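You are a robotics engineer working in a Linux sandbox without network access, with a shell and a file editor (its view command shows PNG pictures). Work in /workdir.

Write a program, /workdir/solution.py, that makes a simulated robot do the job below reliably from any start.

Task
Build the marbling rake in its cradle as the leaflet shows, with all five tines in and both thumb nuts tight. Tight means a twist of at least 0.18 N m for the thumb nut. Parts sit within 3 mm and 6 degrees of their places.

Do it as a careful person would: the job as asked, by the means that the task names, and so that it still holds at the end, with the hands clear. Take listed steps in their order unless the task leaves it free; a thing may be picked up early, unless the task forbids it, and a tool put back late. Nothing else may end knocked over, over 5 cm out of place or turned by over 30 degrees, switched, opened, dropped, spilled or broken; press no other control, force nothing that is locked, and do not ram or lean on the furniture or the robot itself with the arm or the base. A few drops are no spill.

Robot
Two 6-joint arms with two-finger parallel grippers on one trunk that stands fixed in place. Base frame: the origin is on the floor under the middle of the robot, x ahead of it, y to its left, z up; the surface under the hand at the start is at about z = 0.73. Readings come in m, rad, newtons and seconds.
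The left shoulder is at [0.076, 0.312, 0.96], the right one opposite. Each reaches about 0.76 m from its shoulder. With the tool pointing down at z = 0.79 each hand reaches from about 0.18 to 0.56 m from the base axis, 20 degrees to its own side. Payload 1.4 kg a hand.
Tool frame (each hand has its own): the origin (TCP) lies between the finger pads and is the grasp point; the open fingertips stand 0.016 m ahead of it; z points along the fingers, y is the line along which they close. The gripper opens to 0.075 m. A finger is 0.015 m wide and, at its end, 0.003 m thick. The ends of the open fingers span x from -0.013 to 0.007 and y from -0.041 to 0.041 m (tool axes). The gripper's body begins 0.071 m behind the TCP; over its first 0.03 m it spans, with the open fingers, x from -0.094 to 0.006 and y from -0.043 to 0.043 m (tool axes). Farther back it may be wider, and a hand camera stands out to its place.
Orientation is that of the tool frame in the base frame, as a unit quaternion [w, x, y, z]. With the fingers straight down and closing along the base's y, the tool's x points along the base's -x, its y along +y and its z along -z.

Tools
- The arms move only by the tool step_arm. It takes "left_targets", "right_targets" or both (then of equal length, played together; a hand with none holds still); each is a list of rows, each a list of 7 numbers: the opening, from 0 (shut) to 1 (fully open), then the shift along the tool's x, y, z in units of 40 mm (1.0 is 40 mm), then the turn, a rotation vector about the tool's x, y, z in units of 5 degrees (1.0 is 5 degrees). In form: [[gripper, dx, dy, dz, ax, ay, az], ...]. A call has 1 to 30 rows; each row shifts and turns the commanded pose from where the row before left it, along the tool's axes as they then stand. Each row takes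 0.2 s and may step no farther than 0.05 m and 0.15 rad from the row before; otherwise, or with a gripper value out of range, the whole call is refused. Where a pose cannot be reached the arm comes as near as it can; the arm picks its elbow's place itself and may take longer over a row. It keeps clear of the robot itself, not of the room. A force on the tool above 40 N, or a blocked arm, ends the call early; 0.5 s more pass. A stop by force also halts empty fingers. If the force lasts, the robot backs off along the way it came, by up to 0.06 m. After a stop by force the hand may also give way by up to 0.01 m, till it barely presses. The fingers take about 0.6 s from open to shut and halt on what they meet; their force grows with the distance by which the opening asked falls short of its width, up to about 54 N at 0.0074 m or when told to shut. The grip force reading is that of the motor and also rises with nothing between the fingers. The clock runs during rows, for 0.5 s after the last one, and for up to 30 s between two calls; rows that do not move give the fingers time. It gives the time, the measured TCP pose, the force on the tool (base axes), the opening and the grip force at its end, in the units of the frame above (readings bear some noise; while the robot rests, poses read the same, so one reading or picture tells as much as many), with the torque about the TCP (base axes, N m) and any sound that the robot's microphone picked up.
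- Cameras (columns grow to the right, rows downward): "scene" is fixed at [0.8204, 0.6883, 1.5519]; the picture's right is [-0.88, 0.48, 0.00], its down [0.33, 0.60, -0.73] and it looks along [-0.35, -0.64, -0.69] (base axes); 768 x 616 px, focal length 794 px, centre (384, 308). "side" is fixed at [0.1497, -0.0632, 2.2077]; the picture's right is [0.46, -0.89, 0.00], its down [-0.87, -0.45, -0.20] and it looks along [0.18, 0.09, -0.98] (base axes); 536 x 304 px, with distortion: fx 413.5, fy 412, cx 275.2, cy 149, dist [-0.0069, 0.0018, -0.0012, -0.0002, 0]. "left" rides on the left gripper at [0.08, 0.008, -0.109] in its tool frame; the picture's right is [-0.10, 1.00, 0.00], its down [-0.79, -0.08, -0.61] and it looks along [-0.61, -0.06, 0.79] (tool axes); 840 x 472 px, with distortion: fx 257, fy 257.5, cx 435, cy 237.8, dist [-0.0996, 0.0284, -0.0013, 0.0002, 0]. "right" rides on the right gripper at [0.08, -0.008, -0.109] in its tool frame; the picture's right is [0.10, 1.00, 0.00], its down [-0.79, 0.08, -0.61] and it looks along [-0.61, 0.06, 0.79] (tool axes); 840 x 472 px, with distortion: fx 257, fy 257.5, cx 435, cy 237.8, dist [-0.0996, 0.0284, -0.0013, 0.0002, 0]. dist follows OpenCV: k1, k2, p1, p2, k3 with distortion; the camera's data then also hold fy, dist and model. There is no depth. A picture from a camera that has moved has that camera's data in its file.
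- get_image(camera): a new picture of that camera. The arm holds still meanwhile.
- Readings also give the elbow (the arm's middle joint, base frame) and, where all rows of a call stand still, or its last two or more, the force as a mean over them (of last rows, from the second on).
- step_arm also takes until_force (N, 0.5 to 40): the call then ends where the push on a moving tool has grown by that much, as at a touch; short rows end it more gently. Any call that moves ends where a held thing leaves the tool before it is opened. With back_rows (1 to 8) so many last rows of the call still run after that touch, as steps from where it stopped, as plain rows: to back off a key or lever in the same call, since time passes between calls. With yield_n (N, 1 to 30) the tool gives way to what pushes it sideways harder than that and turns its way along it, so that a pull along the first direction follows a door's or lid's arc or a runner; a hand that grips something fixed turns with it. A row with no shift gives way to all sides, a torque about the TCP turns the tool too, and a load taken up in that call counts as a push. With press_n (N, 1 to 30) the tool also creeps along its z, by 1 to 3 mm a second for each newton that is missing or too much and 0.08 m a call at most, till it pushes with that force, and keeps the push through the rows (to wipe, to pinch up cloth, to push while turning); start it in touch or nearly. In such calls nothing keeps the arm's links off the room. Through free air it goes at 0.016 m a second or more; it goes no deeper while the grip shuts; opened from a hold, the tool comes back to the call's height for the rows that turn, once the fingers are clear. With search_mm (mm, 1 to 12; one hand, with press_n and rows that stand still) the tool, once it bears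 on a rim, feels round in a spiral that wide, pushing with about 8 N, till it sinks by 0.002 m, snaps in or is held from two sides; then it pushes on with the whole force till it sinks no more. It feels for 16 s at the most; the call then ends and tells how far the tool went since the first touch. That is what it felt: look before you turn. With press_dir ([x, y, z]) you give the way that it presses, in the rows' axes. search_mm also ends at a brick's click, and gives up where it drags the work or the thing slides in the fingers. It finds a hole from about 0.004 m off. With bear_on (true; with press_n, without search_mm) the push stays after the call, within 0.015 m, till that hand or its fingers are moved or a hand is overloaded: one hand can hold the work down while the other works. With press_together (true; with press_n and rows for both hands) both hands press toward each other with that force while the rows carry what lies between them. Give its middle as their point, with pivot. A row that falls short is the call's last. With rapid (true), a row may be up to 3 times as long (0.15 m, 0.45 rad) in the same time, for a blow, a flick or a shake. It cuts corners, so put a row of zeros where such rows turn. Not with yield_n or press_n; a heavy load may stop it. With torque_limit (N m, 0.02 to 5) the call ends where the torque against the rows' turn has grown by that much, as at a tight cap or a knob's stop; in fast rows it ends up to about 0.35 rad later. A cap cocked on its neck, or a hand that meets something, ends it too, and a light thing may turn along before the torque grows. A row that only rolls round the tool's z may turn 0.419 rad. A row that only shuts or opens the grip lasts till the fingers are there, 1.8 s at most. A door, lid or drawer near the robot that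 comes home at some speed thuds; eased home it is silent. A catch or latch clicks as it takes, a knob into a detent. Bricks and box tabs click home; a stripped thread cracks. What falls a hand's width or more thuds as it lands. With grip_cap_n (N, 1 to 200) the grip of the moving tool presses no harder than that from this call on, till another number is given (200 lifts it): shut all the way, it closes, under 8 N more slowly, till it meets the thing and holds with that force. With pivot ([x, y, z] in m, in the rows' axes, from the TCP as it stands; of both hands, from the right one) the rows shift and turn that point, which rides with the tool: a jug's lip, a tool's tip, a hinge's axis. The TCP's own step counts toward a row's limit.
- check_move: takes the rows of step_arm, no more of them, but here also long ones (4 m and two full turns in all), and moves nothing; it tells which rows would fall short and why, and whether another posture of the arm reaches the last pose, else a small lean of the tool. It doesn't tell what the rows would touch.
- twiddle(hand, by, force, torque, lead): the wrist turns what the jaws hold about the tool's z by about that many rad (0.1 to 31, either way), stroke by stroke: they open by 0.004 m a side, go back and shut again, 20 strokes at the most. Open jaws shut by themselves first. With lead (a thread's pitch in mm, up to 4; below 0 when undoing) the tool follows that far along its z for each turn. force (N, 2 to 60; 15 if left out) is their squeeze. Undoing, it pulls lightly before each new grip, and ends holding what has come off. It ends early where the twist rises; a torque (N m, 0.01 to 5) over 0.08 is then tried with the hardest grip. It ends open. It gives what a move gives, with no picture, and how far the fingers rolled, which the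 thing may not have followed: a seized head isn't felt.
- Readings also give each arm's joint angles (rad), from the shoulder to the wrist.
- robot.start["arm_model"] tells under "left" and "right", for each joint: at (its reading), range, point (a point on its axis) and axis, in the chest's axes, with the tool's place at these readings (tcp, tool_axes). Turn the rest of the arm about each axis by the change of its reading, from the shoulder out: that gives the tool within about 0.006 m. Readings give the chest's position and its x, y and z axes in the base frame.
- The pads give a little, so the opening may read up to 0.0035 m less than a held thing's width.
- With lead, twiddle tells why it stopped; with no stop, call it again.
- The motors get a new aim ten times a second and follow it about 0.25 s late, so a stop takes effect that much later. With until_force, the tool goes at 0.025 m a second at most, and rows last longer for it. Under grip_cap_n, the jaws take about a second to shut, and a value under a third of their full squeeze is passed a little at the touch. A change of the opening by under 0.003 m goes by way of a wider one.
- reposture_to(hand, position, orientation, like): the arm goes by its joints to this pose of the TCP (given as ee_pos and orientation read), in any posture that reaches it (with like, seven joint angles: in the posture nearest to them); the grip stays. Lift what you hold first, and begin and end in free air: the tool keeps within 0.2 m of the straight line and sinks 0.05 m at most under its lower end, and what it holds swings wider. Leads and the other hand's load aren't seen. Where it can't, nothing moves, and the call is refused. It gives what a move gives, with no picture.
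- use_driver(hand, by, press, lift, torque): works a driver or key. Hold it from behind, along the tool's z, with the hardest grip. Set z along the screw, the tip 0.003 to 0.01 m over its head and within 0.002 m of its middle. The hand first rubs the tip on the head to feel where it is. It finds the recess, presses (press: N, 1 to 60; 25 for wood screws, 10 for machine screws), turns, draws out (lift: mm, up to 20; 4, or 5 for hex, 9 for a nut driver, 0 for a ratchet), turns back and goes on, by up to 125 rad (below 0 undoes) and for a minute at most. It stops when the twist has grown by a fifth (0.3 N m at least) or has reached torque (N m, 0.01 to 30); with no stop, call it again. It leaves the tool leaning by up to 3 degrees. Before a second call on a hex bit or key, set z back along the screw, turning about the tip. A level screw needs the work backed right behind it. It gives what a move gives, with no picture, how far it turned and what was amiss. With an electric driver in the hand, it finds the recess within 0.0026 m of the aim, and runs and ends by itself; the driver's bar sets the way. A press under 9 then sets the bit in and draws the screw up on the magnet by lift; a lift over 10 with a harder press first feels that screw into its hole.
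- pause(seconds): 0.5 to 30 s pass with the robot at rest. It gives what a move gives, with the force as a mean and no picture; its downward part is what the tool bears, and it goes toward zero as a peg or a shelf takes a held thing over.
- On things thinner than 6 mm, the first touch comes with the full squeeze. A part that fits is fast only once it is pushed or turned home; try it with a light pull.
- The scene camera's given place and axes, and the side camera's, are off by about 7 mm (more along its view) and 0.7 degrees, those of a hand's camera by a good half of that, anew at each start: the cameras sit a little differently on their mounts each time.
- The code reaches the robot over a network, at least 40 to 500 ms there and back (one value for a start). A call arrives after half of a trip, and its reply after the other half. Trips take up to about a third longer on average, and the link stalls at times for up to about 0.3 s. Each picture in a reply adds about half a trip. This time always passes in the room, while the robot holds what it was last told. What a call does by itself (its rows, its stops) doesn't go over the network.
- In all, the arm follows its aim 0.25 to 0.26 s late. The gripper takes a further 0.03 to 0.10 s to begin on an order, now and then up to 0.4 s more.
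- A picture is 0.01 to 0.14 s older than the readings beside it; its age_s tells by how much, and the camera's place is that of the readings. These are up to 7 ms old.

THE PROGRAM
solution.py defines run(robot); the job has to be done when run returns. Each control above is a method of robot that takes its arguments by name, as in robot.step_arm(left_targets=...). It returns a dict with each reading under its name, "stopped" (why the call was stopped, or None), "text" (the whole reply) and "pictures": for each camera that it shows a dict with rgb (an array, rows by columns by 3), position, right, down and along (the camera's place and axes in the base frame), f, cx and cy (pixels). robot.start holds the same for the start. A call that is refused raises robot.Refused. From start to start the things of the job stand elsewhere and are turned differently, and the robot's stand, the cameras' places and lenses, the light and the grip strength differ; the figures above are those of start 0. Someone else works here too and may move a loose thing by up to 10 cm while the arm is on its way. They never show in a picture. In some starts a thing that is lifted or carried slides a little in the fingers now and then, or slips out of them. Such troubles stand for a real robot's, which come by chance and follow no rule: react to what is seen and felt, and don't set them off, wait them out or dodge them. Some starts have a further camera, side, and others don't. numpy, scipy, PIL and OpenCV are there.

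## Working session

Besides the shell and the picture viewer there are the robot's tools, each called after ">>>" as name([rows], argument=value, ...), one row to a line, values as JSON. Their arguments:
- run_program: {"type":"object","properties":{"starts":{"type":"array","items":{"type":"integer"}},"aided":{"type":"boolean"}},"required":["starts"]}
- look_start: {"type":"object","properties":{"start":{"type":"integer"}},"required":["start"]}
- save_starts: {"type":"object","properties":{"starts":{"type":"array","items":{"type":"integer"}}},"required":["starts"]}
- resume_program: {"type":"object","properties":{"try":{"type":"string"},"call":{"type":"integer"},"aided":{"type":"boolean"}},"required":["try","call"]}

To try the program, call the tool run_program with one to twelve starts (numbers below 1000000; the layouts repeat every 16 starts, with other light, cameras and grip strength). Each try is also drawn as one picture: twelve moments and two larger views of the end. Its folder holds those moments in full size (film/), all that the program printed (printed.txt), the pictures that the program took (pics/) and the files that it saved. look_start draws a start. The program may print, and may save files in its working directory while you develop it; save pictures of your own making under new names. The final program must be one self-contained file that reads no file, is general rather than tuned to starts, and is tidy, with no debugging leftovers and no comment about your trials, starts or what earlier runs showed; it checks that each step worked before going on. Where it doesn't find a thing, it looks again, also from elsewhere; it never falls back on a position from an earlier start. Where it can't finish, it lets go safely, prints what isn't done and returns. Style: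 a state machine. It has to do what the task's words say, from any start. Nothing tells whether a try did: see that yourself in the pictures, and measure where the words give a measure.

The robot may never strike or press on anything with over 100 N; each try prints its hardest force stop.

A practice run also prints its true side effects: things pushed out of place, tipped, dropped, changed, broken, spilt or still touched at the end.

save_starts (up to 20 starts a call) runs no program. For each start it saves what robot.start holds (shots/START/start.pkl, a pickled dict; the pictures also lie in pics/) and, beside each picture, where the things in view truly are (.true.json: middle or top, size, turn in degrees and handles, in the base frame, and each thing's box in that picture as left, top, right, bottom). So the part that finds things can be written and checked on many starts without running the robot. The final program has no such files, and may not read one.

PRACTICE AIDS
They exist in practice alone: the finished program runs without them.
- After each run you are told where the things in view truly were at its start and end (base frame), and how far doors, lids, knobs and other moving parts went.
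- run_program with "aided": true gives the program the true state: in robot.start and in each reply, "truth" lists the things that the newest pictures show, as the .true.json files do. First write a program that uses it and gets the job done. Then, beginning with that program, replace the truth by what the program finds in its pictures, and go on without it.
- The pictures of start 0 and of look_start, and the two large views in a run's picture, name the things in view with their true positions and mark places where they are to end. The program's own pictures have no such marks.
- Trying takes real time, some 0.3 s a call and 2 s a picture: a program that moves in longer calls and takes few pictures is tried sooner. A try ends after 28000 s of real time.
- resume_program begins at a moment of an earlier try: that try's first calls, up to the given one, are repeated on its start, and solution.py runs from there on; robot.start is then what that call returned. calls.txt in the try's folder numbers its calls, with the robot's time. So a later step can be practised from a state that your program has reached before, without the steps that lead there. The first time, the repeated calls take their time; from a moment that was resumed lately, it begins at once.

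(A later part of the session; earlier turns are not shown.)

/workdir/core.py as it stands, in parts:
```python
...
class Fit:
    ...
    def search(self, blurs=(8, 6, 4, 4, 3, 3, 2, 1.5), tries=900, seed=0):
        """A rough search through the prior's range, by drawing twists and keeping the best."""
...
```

>>> run_program(starts=[32,33,34,35,37,38,39,40,43,44,45,47])

```text
start 32: the program ran to its end; ended at 1218 s after 714 calls; force stops 0; side effects: none; picture: runs/024_start32/film.png
truly, at the start (base frame, m): round tine middle [0.52, 0.22, 0.775], turned -90.0 degrees; round tine middle [0.52, 0.165, 0.775], turned -90.0 degrees; round tine middle [0.52, -0.22, 0.775], turned -90.0 degrees; flat tine middle [0.58, 0.195, 0.775], turned -90.0 degrees; flat tine middle [0.52, -0.165, 0.775], turned -90.0 degrees; handle bar middle [0.708, 0.154, 0.765], turned 96.0 degrees; thumb nut middle [0.47, 0.301, 0.738], turned 100.0 degrees; thumb nut middle [0.51, -0.082, 0.749], turned -36.0 degrees; purple poured coaster middle [0.565, 0.545, 0.734], turned -86.0 degrees; orange poured coaster middle [0.575, -0.54, 0.734], turned -93.0 degrees
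truly, at the end (base frame, m): round tine middle [0.555, 0.051, 0.777], turned -156.0 degrees; round tine middle [0.555, -0.001, 0.777], turned -124.0 degrees; round tine middle [0.555, -0.053, 0.777], turned -81.0 degrees; flat tine middle [0.555, 0.025, 0.777], turned -90.0 degrees; flat tine middle [0.556, -0.027, 0.777], turned -90.0 degrees; handle bar middle [0.555, 0.0, 0.833], turned 90.0 degrees; thumb nut middle [0.556, 0.077, 0.827], turned 76.0 degrees; thumb nut middle [0.555, -0.079, 0.827], turned -76.0 degrees; orange poured coaster middle [0.575, -0.54, 0.734], turned -93.0 degrees; purple poured coaster middle [0.565, 0.545, 0.734], turned -86.0 degrees
The rake is built and both thumb nuts are tight.
  calls 714 time 2232

start 33: the program ran to its end; ended at 1258 s after 615 calls; force stops 0; side effects: none; picture: runs/024_start33/film.png
truly, at the start (base frame, m): round tine middle [0.47, 0.22, 0.775], turned -90.0 degrees; round tine middle [0.47, 0.165, 0.775], turned -90.0 degrees; round tine middle [0.47, -0.22, 0.775], turned -90.0 degrees; flat tine middle [0.53, 0.195, 0.775], turned -90.0 degrees; flat tine middle [0.47, -0.165, 0.775], turned -90.0 degrees; handle bar middle [0.582, 0.034, 0.765], turned 75.0 degrees; thumb nut middle [0.405, 0.202, 0.743], turned 62.0 degrees; thumb nut middle [0.653, -0.055, 0.749], turned -38.0 degrees; orange poured coaster middle [0.525, -0.54, 0.734], turned -93.0 degrees; purple poured coaster middle [0.515, 0.545, 0.734], turned -86.0 degrees
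truly, at the end (base frame, m): round tine middle [0.506, 0.052, 0.777], turned -80.0 degrees; round tine middle [0.505, 0.0, 0.777], turned -101.0 degrees; round tine middle [0.506, -0.052, 0.777], turned -125.0 degrees; flat tine middle [0.506, 0.026, 0.777], turned -90.0 degrees; flat tine middle [0.506, -0.026, 0.777], turned -90.0 degrees; handle bar middle [0.506, 0.0, 0.833], turned 90.0 degrees; thumb nut middle [0.506, 0.078, 0.827], turned -99.0 degrees; thumb nut middle [0.505, -0.078, 0.827], turned -141.0 degrees; purple poured coaster middle [0.515, 0.545, 0.734], turned -86.0 degrees; orange poured coaster middle [0.525, -0.54, 0.734], turned -93.0 degrees
The rake is built and both thumb nuts are tight.
  calls 615 time 2159

start 34: the program ran to its end; ended at 1178 s after 701 calls; force stops 0; side effects: none; picture: runs/024_start34/film.png
truly, at the start (base frame, m): round tine middle [0.47, 0.17, 0.775], turned -90.0 degrees; round tine middle [0.47, 0.115, 0.775], turned -90.0 degrees; round tine middle [0.47, -0.27, 0.775], turned -90.0 degrees; flat tine middle [0.53, 0.145, 0.775], turned -90.0 degrees; flat tine middle [0.47, -0.215, 0.775], turned -90.0 degrees; handle bar middle [0.615, -0.05, 0.765], turned -90.0 degrees; thumb nut middle [0.438, -0.119, 0.749], turned 86.0 degrees; thumb nut middle [0.537, -0.013, 0.749], turned -120.0 degrees; rake head middle [0.505, -0.05, 0.804], turned -90.0 degrees; purple poured coaster middle [0.515, 0.495, 0.734], turned -86.0 degrees; rake parts board middle [0.54, -0.05, 0.761], turned -90.0 degrees
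truly, at the end (base frame, m): round tine middle [0.506, 0.002, 0.777], turned -30.0 degrees; round tine middle [0.505, -0.05, 0.777], turned -104.0 degrees; flat tine middle [0.506, -0.024, 0.777], turned -90.0 degrees; flat tine middle [0.505, -0.076, 0.777], turned -90.0 degrees; handle bar middle [0.506, -0.05, 0.833], turned -90.0 degrees; thumb nut middle [0.505, -0.128, 0.827], turned 9.0 degrees; thumb nut middle [0.506, 0.028, 0.827], turned -165.0 degrees; purple poured coaster middle [0.515, 0.495, 0.734], turned -86.0 degrees; orange poured coaster middle [0.525, -0.59, 0.734], turned -93.0 degrees
The rake is built and both thumb nuts are tight.
  calls 701 time 2163

start 35: the program ran to its end; ended at 1283 s after 710 calls; force stops 0; side effects: none; picture: runs/024_start35/film.png
truly, at the start (base frame, m): round tine middle [0.52, 0.22, 0.775], turned -90.0 degrees; round tine middle [0.52, 0.165, 0.775], turned -90.0 degrees; round tine middle [0.52, -0.22, 0.775], turned -90.0 degrees; flat tine middle [0.58, 0.195, 0.775], turned -90.0 degrees; flat tine middle [0.52, -0.165, 0.775], turned -90.0 degrees; handle bar middle [0.583, 0.299, 0.761], turned -12.0 degrees; thumb nut middle [0.607, 0.074, 0.749], turned 97.0 degrees; thumb nut middle [0.479, 0.021, 0.749], turned -142.0 degrees; rake head middle [0.555, 0.0, 0.804], turned -90.0 degrees; purple poured coaster middle [0.565, 0.545, 0.734], turned -86.0 degrees; rake parts board middle [0.59, 0.0, 0.761], turned -90.0 degrees
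truly, at the end (base frame, m): round tine middle [0.556, 0.053, 0.777], turned -76.0 degrees; round tine middle [0.556, 0.0, 0.777], turned -72.0 degrees; round tine middle [0.556, -0.052, 0.777], turned -123.0 degrees; flat tine middle [0.556, 0.027, 0.777], turned -90.0 degrees; flat tine middle [0.556, -0.026, 0.777], turned -90.0 degrees; handle bar middle [0.556, 0.0, 0.833], turned -90.0 degrees; thumb nut middle [0.555, -0.078, 0.827], turned -123.0 degrees; thumb nut middle [0.556, 0.078, 0.827], turned 150.0 degrees; purple poured coaster middle [0.565, 0.545, 0.734], turned -86.0 degrees; orange poured coaster middle [0.575, -0.54, 0.734], turned -93.0 degrees
The rake is built and both thumb nuts are tight.
  calls 710 time 2282

start 37: the program ran to its end; ended at 1386 s after 758 calls; force stops 0; side effects: none; picture: runs/024_start37/film.png
truly, at the start (base frame, m): round tine middle [0.47, 0.07, 0.775], turned -90.0 degrees; round tine middle [0.47, 0.015, 0.775], turned -90.0 degrees; round tine middle [0.47, -0.37, 0.775], turned -90.0 degrees; flat tine middle [0.53, 0.045, 0.775], turned -90.0 degrees; flat tine middle [0.47, -0.315, 0.775], turned -90.0 degrees; handle bar middle [0.604, -0.38, 0.765], turned 99.0 degrees; thumb nut middle [0.526, -0.018, 0.749], turned 50.0 degrees; thumb nut middle [0.442, -0.102, 0.749], turned 135.0 degrees; purple poured coaster middle [0.515, 0.395, 0.734], turned -86.0 degrees; orange poured coaster middle [0.525, -0.69, 0.734], turned -93.0 degrees
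truly, at the end (base frame, m): round tine middle [0.505, -0.098, 0.777], turned -79.0 degrees; round tine middle [0.505, -0.15, 0.777], turned -54.0 degrees; round tine middle [0.505, -0.202, 0.777], turned 165.0 degrees; flat tine middle [0.505, -0.124, 0.777], turned -91.0 degrees; flat tine middle [0.505, -0.176, 0.777], turned -91.0 degrees; handle bar middle [0.505, -0.149, 0.833], turned 90.0 degrees; thumb nut middle [0.506, -0.072, 0.827], turned 41.0 degrees; thumb nut middle [0.505, -0.228, 0.827], turned 67.0 degrees; purple poured coaster middle [0.515, 0.395, 0.734], turned -86.0 degrees; rake head middle [0.505, -0.15, 0.804], turned -90.0 degrees; rake parts board middle [0.54, -0.15, 0.761], turned -90.0 degrees
Setback: the round tine did not come between the fingers
Setback: the round tine is not where it was
Setback: the round tine is not where it was
Setback: the round tine is not where it was
Setback: the round tine is not where it was
 ets": rows[first:first + 30]}, **options)
  File "solution.py", line 2154, in g
    if len(CALLS) > CALL_LIMIT or _time.time() - T0 > TIME_LIMIT: raise RuntimeError('dev limit')
                                                                  ^^^^^^^^^^^^^^^^^^^^^^^^^^^^^^^
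RuntimeError: dev limit
 calls 758 time 2407

start 38: the program ran to its end; ended at 1268 s after 1000 calls; force stops 0; side effects: none; picture: runs/024_start38/film.png
truly, at the start (base frame, m): round tine middle [0.52, 0.22, 0.775], turned -90.0 degrees; round tine middle [0.52, 0.165, 0.775], turned -90.0 degrees; round tine middle [0.52, -0.22, 0.775], turned -90.0 degrees; flat tine middle [0.58, 0.195, 0.775], turned -90.0 degrees; flat tine middle [0.52, -0.165, 0.775], turned -90.0 degrees; handle bar middle [0.629, -0.126, 0.765], turned 178.0 degrees; thumb nut middle [0.471, 0.187, 0.749], turned -21.0 degrees; thumb nut middle [0.454, -0.007, 0.741], turned -82.0 degrees; purple poured coaster middle [0.565, 0.545, 0.734], turned -86.0 degrees; orange poured coaster middle [0.575, -0.54, 0.734], turned -93.0 degrees
truly, at the end (base frame, m): round tine middle [0.554, 0.052, 0.777], turned -59.0 degrees; round tine middle [0.554, -0.001, 0.777], turned -104.0 degrees; round tine middle [0.555, -0.053, 0.777], turned -105.0 degrees; flat tine middle [0.555, 0.025, 0.777], turned -90.0 degrees; flat tine middle [0.554, -0.027, 0.777], turned -90.0 degrees; handle bar middle [0.289, -0.194, 0.754], turned -90.0 degrees; thumb nut middle [0.471, 0.187, 0.749], turned -21.0 degrees; thumb nut middle [0.454, -0.007, 0.741], turned -82.0 degrees; rake head middle [0.554, -0.001, 0.804], turned -90.0 degrees; rake parts board middle [0.59, 0.0, 0.761], turned -90.0 degrees; purple poured coaster middle [0.565, 0.545, 0.734], turned -86.0 degrees; orange poured coaster middle [0.575, -0.54, 0.734], turned -93.0 degrees
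 ets": rows[first:first + 30]}, **options)
  File "solution.py", line 2154, in g
    if len(CALLS) > CALL_LIMIT or _time.time() - T0 > TIME_LIMIT: raise RuntimeError('dev limit')
                                                                  ^^^^^^^^^^^^^^^^^^^^^^^^^^^^^^^
RuntimeError: dev limit
 calls 1000 time 2401

start 39: the program ran to its end; ended at 1122 s after 684 calls; force stops 0; side effects: none; picture: runs/024_start39/film.png
truly, at the start (base frame, m): round tine middle [0.47, 0.12, 0.775], turned -90.0 degrees; round tine middle [0.47, 0.065, 0.775], turned -90.0 degrees; round tine middle [0.47, -0.32, 0.775], turned -90.0 degrees; flat tine middle [0.53, 0.095, 0.775], turned -90.0 degrees; flat tine middle [0.47, -0.265, 0.775], turned -90.0 degrees; handle bar middle [0.626, -0.085, 0.765], turned -56.0 degrees; thumb nut middle [0.606, 0.168, 0.749], turned -171.0 degrees; thumb nut middle [0.402, -0.023, 0.742], turned 98.0 degrees; rake head middle [0.505, -0.1, 0.804], turned -90.0 degrees; rake parts board middle [0.54, -0.1, 0.761], turned -90.0 degrees; purple poured coaster middle [0.515, 0.445, 0.734], turned -86.0 degrees
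truly, at the end (base frame, m): round tine middle [0.505, -0.048, 0.777], turned -82.0 degrees; round tine middle [0.505, -0.1, 0.777], turned -112.0 degrees; round tine middle [0.505, -0.152, 0.777], turned -101.0 degrees; flat tine middle [0.505, -0.074, 0.777], turned -91.0 degrees; flat tine middle [0.505, -0.126, 0.777], turned -91.0 degrees; handle bar middle [0.506, -0.101, 0.833], turned -90.0 degrees; thumb nut middle [0.506, -0.022, 0.827], turned 142.0 degrees; thumb nut middle [0.505, -0.178, 0.827], turned 18.0 degrees; purple poured coaster middle [0.515, 0.445, 0.734], turned -86.0 degrees; rake head middle [0.505, -0.1, 0.804], turned -90.0 degrees; orange poured coaster middle [0.525, -0.64, 0.734], turned -93.0 degrees
Setback: the thumb nut lies otherwise than it seemed
The rake is built and both thumb nuts are tight.
  calls 684 time 2106

start 40: the program ran to its end; ended at 1356 s after 805 calls; force stops 0; side effects: rk nut0 is still touched; picture: runs/024_start40/film.png
truly, at the start (base frame, m): round tine middle [0.52, 0.27, 0.775], turned -90.0 degrees; round tine middle [0.52, 0.215, 0.775], turned -90.0 degrees; round tine middle [0.52, -0.17, 0.775], turned -90.0 degrees; flat tine middle [0.58, 0.245, 0.775], turned -90.0 degrees; flat tine middle [0.52, -0.115, 0.775], turned -90.0 degrees; handle bar middle [0.448, -0.027, 0.754], turned -92.0 degrees; thumb nut middle [0.438, 0.1, 0.738], turned 118.0 degrees; thumb nut middle [0.433, -0.159, 0.738], turned -137.0 degrees; rake head middle [0.555, 0.05, 0.804], turned -90.0 degrees; orange poured coaster middle [0.575, -0.49, 0.734], turned -93.0 degrees; rake parts board middle [0.59, 0.05, 0.761], turned -90.0 degrees
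truly, at the end (base frame, m): round tine middle [0.555, 0.102, 0.777], turned -108.0 degrees; round tine middle [0.556, 0.05, 0.777], turned -58.0 degrees; round tine middle [0.555, -0.002, 0.777], turned -124.0 degrees; flat tine middle [0.556, 0.076, 0.777], turned -91.0 degrees; flat tine middle [0.555, 0.024, 0.777], turned -91.0 degrees; handle bar middle [0.555, 0.05, 0.833], turned -91.0 degrees; thumb nut middle [0.556, 0.128, 0.827], turned 55.0 degrees; thumb nut middle [0.555, -0.028, 0.828], turned 111.0 degrees; rake head middle [0.555, 0.05, 0.805], turned -90.0 degrees; rake parts board middle [0.59, 0.05, 0.761], turned -90.0 degrees; rake leaflet middle [0.857, 0.06, 0.863], turned -95.0 degrees; orange poured coaster middle [0.575, -0.49, 0.734], turned -93.0 degrees
Setback: the thumb nut is not where it was
 ets": rows[first:first + 30]}, **options)
  File "solution.py", line 2154, in g
    if len(CALLS) > CALL_LIMIT or _time.time() - T0 > TIME_LIMIT: raise RuntimeError('dev limit')
                                                                  ^^^^^^^^^^^^^^^^^^^^^^^^^^^^^^^
RuntimeError: dev limit
 calls 805 time 2403

start 43: the program ran to its end; ended at 1314 s after 761 calls; force stops 0; side effects: rk nut0 is still touched; picture: runs/024_start43/film.png
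truly, at the start (base frame, m): round tine middle [0.52, 0.22, 0.775], turned -90.0 degrees; round tine middle [0.52, 0.165, 0.775], turned -90.0 degrees; round tine middle [0.52, -0.22, 0.775], turned -90.0 degrees; flat tine middle [0.58, 0.195, 0.775], turned -90.0 degrees; flat tine middle [0.52, -0.165, 0.775], turned -90.0 degrees; handle bar middle [0.658, 0.142, 0.765], turned -67.0 degrees; thumb nut middle [0.712, -0.139, 0.749], turned -146.0 degrees; thumb nut middle [0.511, -0.063, 0.749], turned -96.0 degrees; rake head middle [0.555, 0.0, 0.804], turned -90.0 degrees; purple poured coaster middle [0.565, 0.545, 0.734], turned -86.0 degrees; rake parts board middle [0.59, 0.0, 0.761], turned -90.0 degrees
truly, at the end (base frame, m): round tine middle [0.556, 0.052, 0.778], turned -96.0 degrees; round tine middle [0.556, 0.0, 0.778], turned -152.0 degrees; round tine middle [0.556, -0.052, 0.779], turned 4.0 degrees; flat tine middle [0.556, 0.025, 0.778], turned -90.0 degrees; flat tine middle [0.556, -0.026, 0.778], turned -92.0 degrees; handle bar middle [0.553, -0.001, 0.834], turned -89.0 degrees; thumb nut middle [0.553, -0.078, 0.829], turned 163.0 degrees; thumb nut middle [0.553, 0.078, 0.828], turned -164.0 degrees; rake head middle [0.554, 0.0, 0.806], turned -90.0 degrees; rake parts board middle [0.59, 0.0, 0.761], turned -90.0 degrees; rake leaflet middle [0.867, -0.008, 0.863], turned -86.0 degrees; purple poured coaster middle [0.565, 0.545, 0.734], turned -86.0 degrees
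Setback: the right arm did not get there: out of reach
 ets": rows[first:first + 30]}, **options)
  File "solution.py", line 2154, in g
    if len(CALLS) > CALL_LIMIT or _time.time() - T0 > TIME_LIMIT: raise RuntimeError('dev limit')
                                                                  ^^^^^^^^^^^^^^^^^^^^^^^^^^^^^^^
RuntimeError: dev limit
 calls 761 time 2402

start 44: the program ran to its end; ended at 1326 s after 712 calls; force stops 0; side effects: none; picture: runs/024_start44/film.png
truly, at the start (base frame, m): round tine middle [0.52, 0.22, 0.775], turned -90.0 degrees; round tine middle [0.52, 0.165, 0.775], turned -90.0 degrees; round tine middle [0.52, -0.22, 0.775], turned -90.0 degrees; flat tine middle [0.58, 0.195, 0.775], turned -90.0 degrees; flat tine middle [0.52, -0.165, 0.775], turned -90.0 degrees; handle bar middle [0.638, -0.109, 0.765], turned -99.0 degrees; thumb nut middle [0.617, 0.137, 0.749], turned 140.0 degrees; thumb nut middle [0.555, -0.298, 0.738], turned -50.0 degrees; purple poured coaster middle [0.565, 0.545, 0.734], turned -86.0 degrees; orange poured coaster middle [0.575, -0.54, 0.734], turned -93.0 degrees
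truly, at the end (base frame, m): round tine middle [0.556, 0.052, 0.777], turned -77.0 degrees; round tine middle [0.556, 0.001, 0.777], turned -35.0 degrees; round tine middle [0.556, -0.052, 0.777], turned -147.0 degrees; flat tine middle [0.556, 0.027, 0.777], turned -90.0 degrees; flat tine middle [0.556, -0.025, 0.777], turned -90.0 degrees; handle bar middle [0.556, 0.0, 0.833], turned -90.0 degrees; thumb nut middle [0.556, 0.078, 0.827], turned 103.0 degrees; thumb nut middle [0.555, -0.078, 0.827], turned -170.0 degrees; purple poured coaster middle [0.565, 0.545, 0.734], turned -86.0 degrees; orange poured coaster middle [0.575, -0.54, 0.734], turned -93.0 degrees
The rake is built and both thumb nuts are tight.
  calls 712 time 2279

start 45: the program ran to its end; ended at 1134 s after 651 calls; force stops 0; side effects: none; picture: runs/024_start45/film.png
truly, at the start (base frame, m): round tine middle [0.47, 0.17, 0.775], turned -90.0 degrees; round tine middle [0.47, 0.115, 0.775], turned -90.0 degrees; round tine middle [0.47, -0.27, 0.775], turned -90.0 degrees; flat tine middle [0.53, 0.145, 0.775], turned -90.0 degrees; flat tine middle [0.47, -0.215, 0.775], turned -90.0 degrees; handle bar middle [0.37, -0.088, 0.761], turned 55.0 degrees; thumb nut middle [0.562, 0.102, 0.749], turned 47.0 degrees; thumb nut middle [0.527, -0.288, 0.749], turned 120.0 degrees; purple poured coaster middle [0.515, 0.495, 0.734], turned -86.0 degrees; orange poured coaster middle [0.525, -0.59, 0.734], turned -93.0 degrees
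truly, at the end (base frame, m): round tine middle [0.506, 0.002, 0.777], turned -75.0 degrees; round tine middle [0.505, -0.05, 0.777], turned -118.0 degrees; round tine middle [0.505, -0.102, 0.777], turned -135.0 degrees; flat tine middle [0.505, -0.024, 0.777], turned -90.0 degrees; flat tine middle [0.505, -0.076, 0.777], turned -90.0 degrees; handle bar middle [0.505, -0.05, 0.833], turned 90.0 degrees; thumb nut middle [0.506, 0.028, 0.827], turned 11.0 degrees; thumb nut middle [0.505, -0.128, 0.827], turned 42.0 degrees; purple poured coaster middle [0.515, 0.495, 0.734], turned -86.0 degrees; orange poured coaster middle [0.525, -0.59, 0.734], turned -93.0 degrees
Setback: the thumb nut is not where it was
The rake is built and both thumb nuts are tight.
  calls 651 time 1990

start 47: the program ran to its end; ended at 1369 s after 713 calls; force stops 0; side effects: rk nut1 is still touched; picture: runs/024_start47/film.png
truly, at the start (base frame, m): round tine middle [0.52, 0.22, 0.775], turned -90.0 degrees; round tine middle [0.52, 0.165, 0.775], turned -90.0 degrees; round tine middle [0.52, -0.22, 0.775], turned -90.0 degrees; flat tine middle [0.58, 0.195, 0.775], turned -90.0 degrees; flat tine middle [0.52, -0.165, 0.775], turned -90.0 degrees; handle bar middle [0.677, 0.017, 0.765], turned -116.0 degrees; thumb nut middle [0.424, 0.002, 0.738], turned -169.0 degrees; thumb nut middle [0.525, 0.006, 0.749], turned -178.0 degrees; rake head middle [0.555, 0.0, 0.804], turned -90.0 degrees; rake parts board middle [0.59, 0.0, 0.761], turned -90.0 degrees; purple poured coaster middle [0.565, 0.545, 0.734], turned -86.0 degrees
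truly, at the end (base frame, m): round tine middle [0.556, 0.051, 0.777], turned -20.0 degrees; round tine middle [0.555, -0.001, 0.777], turned -143.0 degrees; round tine middle [0.555, -0.053, 0.777], turned -95.0 degrees; flat tine middle [0.555, 0.025, 0.777], turned -90.0 degrees; flat tine middle [0.555, -0.027, 0.777], turned -91.0 degrees; handle bar middle [0.555, -0.002, 0.833], turned -90.0 degrees; thumb nut middle [0.555, -0.079, 0.827], turned -75.0 degrees; thumb nut middle [0.556, 0.077, 0.827], turned 112.0 degrees; rake head middle [0.555, -0.001, 0.805], turned -90.0 degrees; rake parts board middle [0.59, 0.0, 0.761], turned -90.0 degrees; rake leaflet middle [0.876, -0.099, 0.863], turned -89.0 degrees; orange poured coaster middle [0.575, -0.54, 0.734], turned -93.0 degrees
Setback: a thumb nut is nowhere to be seen
Setback: the right arm did not get there: out of reach
 ets": rows[first:first + 30]}, **options)
  File "solution.py", line 2154, in g
    if len(CALLS) > CALL_LIMIT or _time.time() - T0 > TIME_LIMIT: raise RuntimeError('dev limit')
                                                                  ^^^^^^^^^^^^^^^^^^^^^^^^^^^^^^^
RuntimeError: dev limit
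 calls 713 time 2402
```

```bash
cd /workdir && cat > summ.py <<'E'
import sys,re,glob
for run in sys.argv[1:]:
    out=[]; 
    for l in open(f'runs/{run}/dev.txt'):
        w=l.split()
        if l.startswith('=='):
            if w[1] in('TAKE','LAY_DOWN','INSPECT','SLACKEN','SEEK'): out.append(f'{w[1][:2].lower() if w[1]=="TAKE" else w[1]}{"-"+w[2][0] if w[1]=="TAKE" else ""}:{w[-2][1:]}')
            if w[1]=='SCREW' and not any(o.startswith('SCREW') for o in out): out.append('SCREW:'+w[-2][1:])
        elif l.startswith('Setback'): out.append('['+l[9:60].strip()+']')
        elif w and w[0]=='down' and 'to=-7' in l:
            z=[float(x) for x in re.search(r'off=\[(.*)\]',l).group(1).split()][2::3]
            if min(z)>-1.6: out.append('x')
        elif w and w[0] in('slow','no','review','SHORT','SOUND'): out.append('{'+l.strip()[:60]+'}')
    print(run[4:],' '.join(out)[:1100])
E
python summ.py $(ls runs | grep ^024)
```

```text
start32 SEEK:20 ta-r:29 ta-r:55 ta-r:94 ta-f:121 ta-f:154 ta-h:188 x x ta-t:240 x x x x x ta-t:328 SCREW:361 INSPECT:706
start33 SEEK:20 ta-r:27 ta-r:53 ta-r:92 ta-f:117 ta-f:153 ta-h:190 ta-t:224 ta-t:254 SCREW:282 INSPECT:606
start34 SEEK:22 ta-t:39 {review was=0.0 now=0.0} LAY_DOWN:50 ta-r:61 ta-r:98 ta-r:126 x ta-f:166 ta-f:197 ta-h:227 ta-t:266 x x ta-t:330 SCREW:354 INSPECT:693
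start35 SEEK:20 ta-t:30 {review was=0.0 now=0.0} LAY_DOWN:47 ta-r:57 ta-r:93 ta-r:123 ta-f:165 ta-f:197 ta-h:227 ta-t:257 ta-t:283 x x SCREW:342 INSPECT:701
start37 SEEK:20 ta-r:31 {slow grasp opening=25.7 width=14.0} [the round tine did not come between the fingers] SEEK:48 ta-r:53 [the round tine is not where it was] SEEK:59 ta-r:65 ta-r:100 x ta-r:142 [the round tine is not where it was] SEEK:148 ta-r:154 [the round tine is not where it was] SEEK:160 ta-r:165 [the round tine is not where it was] SEEK:170 ta-r:176 ta-f:213 x ta-f:265 x ta-h:312 x ta-t:354 x ta-t:394 SCREW:418 INSPECT:750
start38 SEEK:20 ta-r:27 ta-r:54 ta-r:85 ta-f:117 ta-f:151 ta-h:186 LAY_DOWN:203 ta-h:213 {review was=0.6934546828269958 now=0.6796881556510925} LAY_DOWN:229 ta-h:238 LAY_DOWN:254 ta-h:263 {review was=0.6714064478874207 now=0.6657758951187134} LAY_DOWN:276 ta-h:285 LAY_DOWN:296 ta-h:305 LAY_DOWN:320 ta-h:329 {review was=0.6872705221176147 now=0.7000684142112732} LAY_DOWN:342 ta-h:351 {review was=0.687819242477417 now=0.7319947481155396} LAY_DOWN:364 ta-h:373 LAY_DOWN:386 ta-h:395 LAY_DOWN:408 ta-h:417 LAY_DOWN:428 ta-h:437 LAY_DOWN:454 ta-h:463 LAY_DOWN:477 ta-h:486 {review was=0.6878142952919006 now=0.7163912653923035} LAY_DOWN:501 ta-h:510 LAY_DOWN:527 ta-h:536 LAY_DOWN:552 ta-h:561 LAY_DOWN:576 ta-h:585 LAY_DOWN:598 ta-h:607 LAY_DOWN:620 ta-h:629 LAY_DOWN:650 ta-h:659 LAY_DOWN:676 ta-h:685 LAY_DOWN:699 ta-h:708 {review was=0.6615267395973206 now=0.6843814253807068} LAY_DOWN:724 ta-h:733 {review was=0.694797694683075 now=0.722619891166687} LAY_DOWN:747 ta-h:756 {review was=0.687771201133728 now=0.7032356858253479} LAY_DOWN:771 ta-h:780 {review was=0.6907798647880554 now=0.7164790630340576} 
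start39 SEEK:20 ta-r:27 ta-r:64 ta-r:95 ta-f:138 ta-f:173 x ta-h:212 LAY_DOWN:225 ta-h:235 ta-t:263 ta-t:299 {review was=0.4014626145362854 now=0.8450271487236023} [the thumb nut lies otherwise than it seemed] SEEK:305 ta-t:305 x SCREW:346 INSPECT:678
start40 SEEK:20 ta-r:28 x ta-r:65 ta-r:89 x ta-f:142 ta-f:175 ta-h:205 ta-t:240 x ta-t:277 LAY_DOWN:290 ta-t:299 LAY_DOWN:321 ta-t:331 LAY_DOWN:353 ta-t:363 LAY_DOWN:381 ta-t:390 LAY_DOWN:407 ta-t:416 LAY_DOWN:437 [the thumb nut is not where it was] SEEK:449 ta-t:459 SCREW:499
start43 SEEK:22 ta-r:36 ta-r:71 x ta-r:121 x ta-f:162 ta-f:197 ta-h:230 LAY_DOWN:243 ta-h:254 LAY_DOWN:270 ta-h:279 {SHORT ["right hand out of reach, approached as far as the ar} [the right arm did not get there: out of reach] SEEK:282 ta-h:282 x x x ta-t:352 ta-t:382 SCREW:425
start44 SEEK:20 ta-r:28 ta-r:60 ta-r:88 ta-f:120 ta-f:153 ta-h:178 x ta-t:225 x ta-t:257 x x x x SCREW:332 INSPECT:704
start45 SEEK:20 ta-r:28 x ta-r:69 ta-r:105 ta-f:135 ta-f:167 ta-h:197 ta-t:240 ta-t:272 [the thumb nut is not where it was] SEEK:278 ta-t:284 SCREW:312 INSPECT:642
start47 SEEK:20 [a thumb nut is nowhere to be seen] SEEK:56 ta-r:74 ta-r:101 ta-r:138 ta-f:165 ta-f:196 x ta-h:239 LAY_DOWN:252 ta-h:261 {review was=0.6820149421691895 now=0.6877189874649048} LAY_DOWN:276 ta-h:285 {SHORT ["right hand out of reach, approached as far as the ar} [the right arm did not get there: out of reach] SEEK:288 ta-h:288 x x x x ta-t:363 ta-t:400 x SCREW:438
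```

```bash
cd /workdir && ls && wc -l src/* && cat summ.py && python summ.py 024_start38 024_start43 024_start47 024_start40 024_start37 | cut -c1-1500
```

```text
an1.py
an2.py
an3.py
an3.txt
an4.py
an5.py
an6.py
an7.py
an8.py
build.sh
core.py
crop.py
dump.py
embed.py
exp
feas.py
kin.py
lv.py
mont.py
old
pics
plot.py
rebuild.py
runs
shapefit.py
shots
show.py
solution.py
src
src_v1
src_v2
src_v3
start0
summ.py
t1.py
t10.py
t11.py
t12.py
t13.py
t14.py
t15.py
t16.py
t17.py
t18.py
t19.py
t2.py
t20.py
t21.py
t3.py
t4.py
t5.py
t6.py
t7.py
t8.py
t9.py
v
views.pkl
views5.pkl
vis0.py
zoom.py
   295 src/a_geometry.py
   144 src/b_search.py
   264 src/b_vision.py
   385 src/c_arm.py
   286 src/d_world.py
   145 src/e_grips.py
   313 src/f_work.py
   250 src/g_job.py
  2082 total
import sys,re,glob
for run in sys.argv[1:]:
    out=[]; 
    for l in open(f'runs/{run}/dev.txt'):
        w=l.split()
        if l.startswith('=='):
            if w[1] in('TAKE','LAY_DOWN','INSPECT','SLACKEN','SEEK'): out.append(f'{w[1][:2].lower() if w[1]=="TAKE" else w[1]}{"-"+w[2][0] if w[1]=="TAKE" else ""}:{w[-2][1:]}')
            if w[1]=='SCREW' and not any(o.startswith('SCREW') for o in out): out.append('SCREW:'+w[-2][1:])
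        elif l.startswith('Setback'): out.append('['+l[9:60].strip()+']')
        elif w and w[0]=='down' and 'to=-7' in l:
            z=[float(x) for x in re.search(r'off=\[(.*)\]',l).group(1).split()][2::3]
            if min(z)>-1.6: out.append('x')
        elif w and w[0] in('slow','no','review','SHORT','SOUND'): out.append('{'+l.strip()[:60]+'}')
    print(run[4:],' '.join(out)[:1100])
start38 SEEK:20 ta-r:27 ta-r:54 ta-r:85 ta-f:117 ta-f:151 ta-h:186 LAY_DOWN:203 ta-h:213 {review was=0.6934546828269958 now=0.6796881556510925} LAY_DOWN:229 ta-h:238 LAY_DOWN:254 ta-h:263 {review was=0.6714064478874207 now=0.6657758951187134} LAY_DOWN:276 ta-h:285 LAY_DOWN:296 ta-h:305 LAY_DOWN:320 ta-h:329 {review was=0.6872705221176147 now=0.7000684142112732} LAY_DOWN:342 ta-h:351 {review was=0.687819242477417 now=0.7319947481155396} LAY_DOWN:364 ta-h:373 LAY_DOWN:386 ta-h:395 LAY_DOWN:408 ta-h:417 LAY_DOWN:428 ta-h:437 LAY_DOWN:454 ta-h:463 LAY_DOWN:477 ta-h:486 {review was=0.6878142952919006 now=0.7163912653923035} LAY_DOWN:501 ta-h:510 LAY_DOWN:527 ta-h:536 LAY_DOWN:552 ta-h:561 LAY_DOWN:576 ta-h:585 LAY_DOWN:598 ta-h:607 LAY_DOWN:620 ta-h:629 LAY_DOWN:650 ta-h:659 LAY_DOWN:676 ta-h:685 LAY_DOWN:699 ta-h:708 {review was=0.6615267395973206 now=0.6843814253807068} LAY_DOWN:724 ta-h:733 {review was=0.694797694683075 now=0.722619891166687} LAY_DOWN:747 ta-h:756 {review was=0.687771201133728 now=0.7032356858253479} LAY_DOWN:771 ta-h:780 {review was=0.6907798647880554 now=0.7164790630340576} 
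start43 SEEK:22 ta-r:36 ta-r:71 x ta-r:121 x ta-f:162 ta-f:197 ta-h:230 LAY_DOWN:243 ta-h:254 LAY_DOWN:270 ta-h:279 {SHORT ["right hand out of reach, approached as far as the ar} [the right arm did not get there: out of reach] SEEK:282 ta-h:282 x x x ta-t:352 ta-t:382 SCREW:425
start47 SEEK:20 [a thumb nut is nowhere to be seen] SEEK:56 ta-r:74 ta-r:101 ta-r:138 ta-f:165 ta-f:196 x ta-h:239 LAY_DOWN:252 ta-h:261 {review was=0.6820149421691895 now=0.6877189874649048} LAY_DOWN:276 ta-h:285 {SHORT ["right hand out of reach, approached as far as the ar} [the right arm did not get there: out of reach] SEEK:288 ta-h:288 x x x x ta-t:363 ta-t:400 x SCREW:438
start40 SEEK:20 ta-r:28 x ta-r:65 ta-r:89 x ta-f:142 ta-f:175 ta-h:205 ta-t:240 x ta-t:277 LAY_DOWN:290 ta-t:299 LAY_DOWN:321 ta-t:331 LAY_DOWN:353 ta-t:363 LAY_DOWN:381 ta-t:390 LAY_DOWN:407 ta-t:416 LAY_DOWN:437 [the thumb nut is not where it was] SEEK:449 ta-t:459 SCREW:499
start37 SEEK:20 ta-r:31 {slow grasp opening=25.7 width=14.0} [the round tine did not come between the fingers] SEEK:48 ta-r:53 [the round tine is not where it was] SEEK:59 ta-r:65 ta-r:100 x ta-r:142 [the round tine is not where it was] SEEK:148 ta-r:154 [the round tine is not where it was] SEEK:160 ta-r:165 [the round tine is not where it was] SEEK:170 ta-r:176 ta-f:213 x ta-f:265 x ta-h:312 x ta-t:354 x ta-t:394 SCREW:418 INSPECT:750
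```

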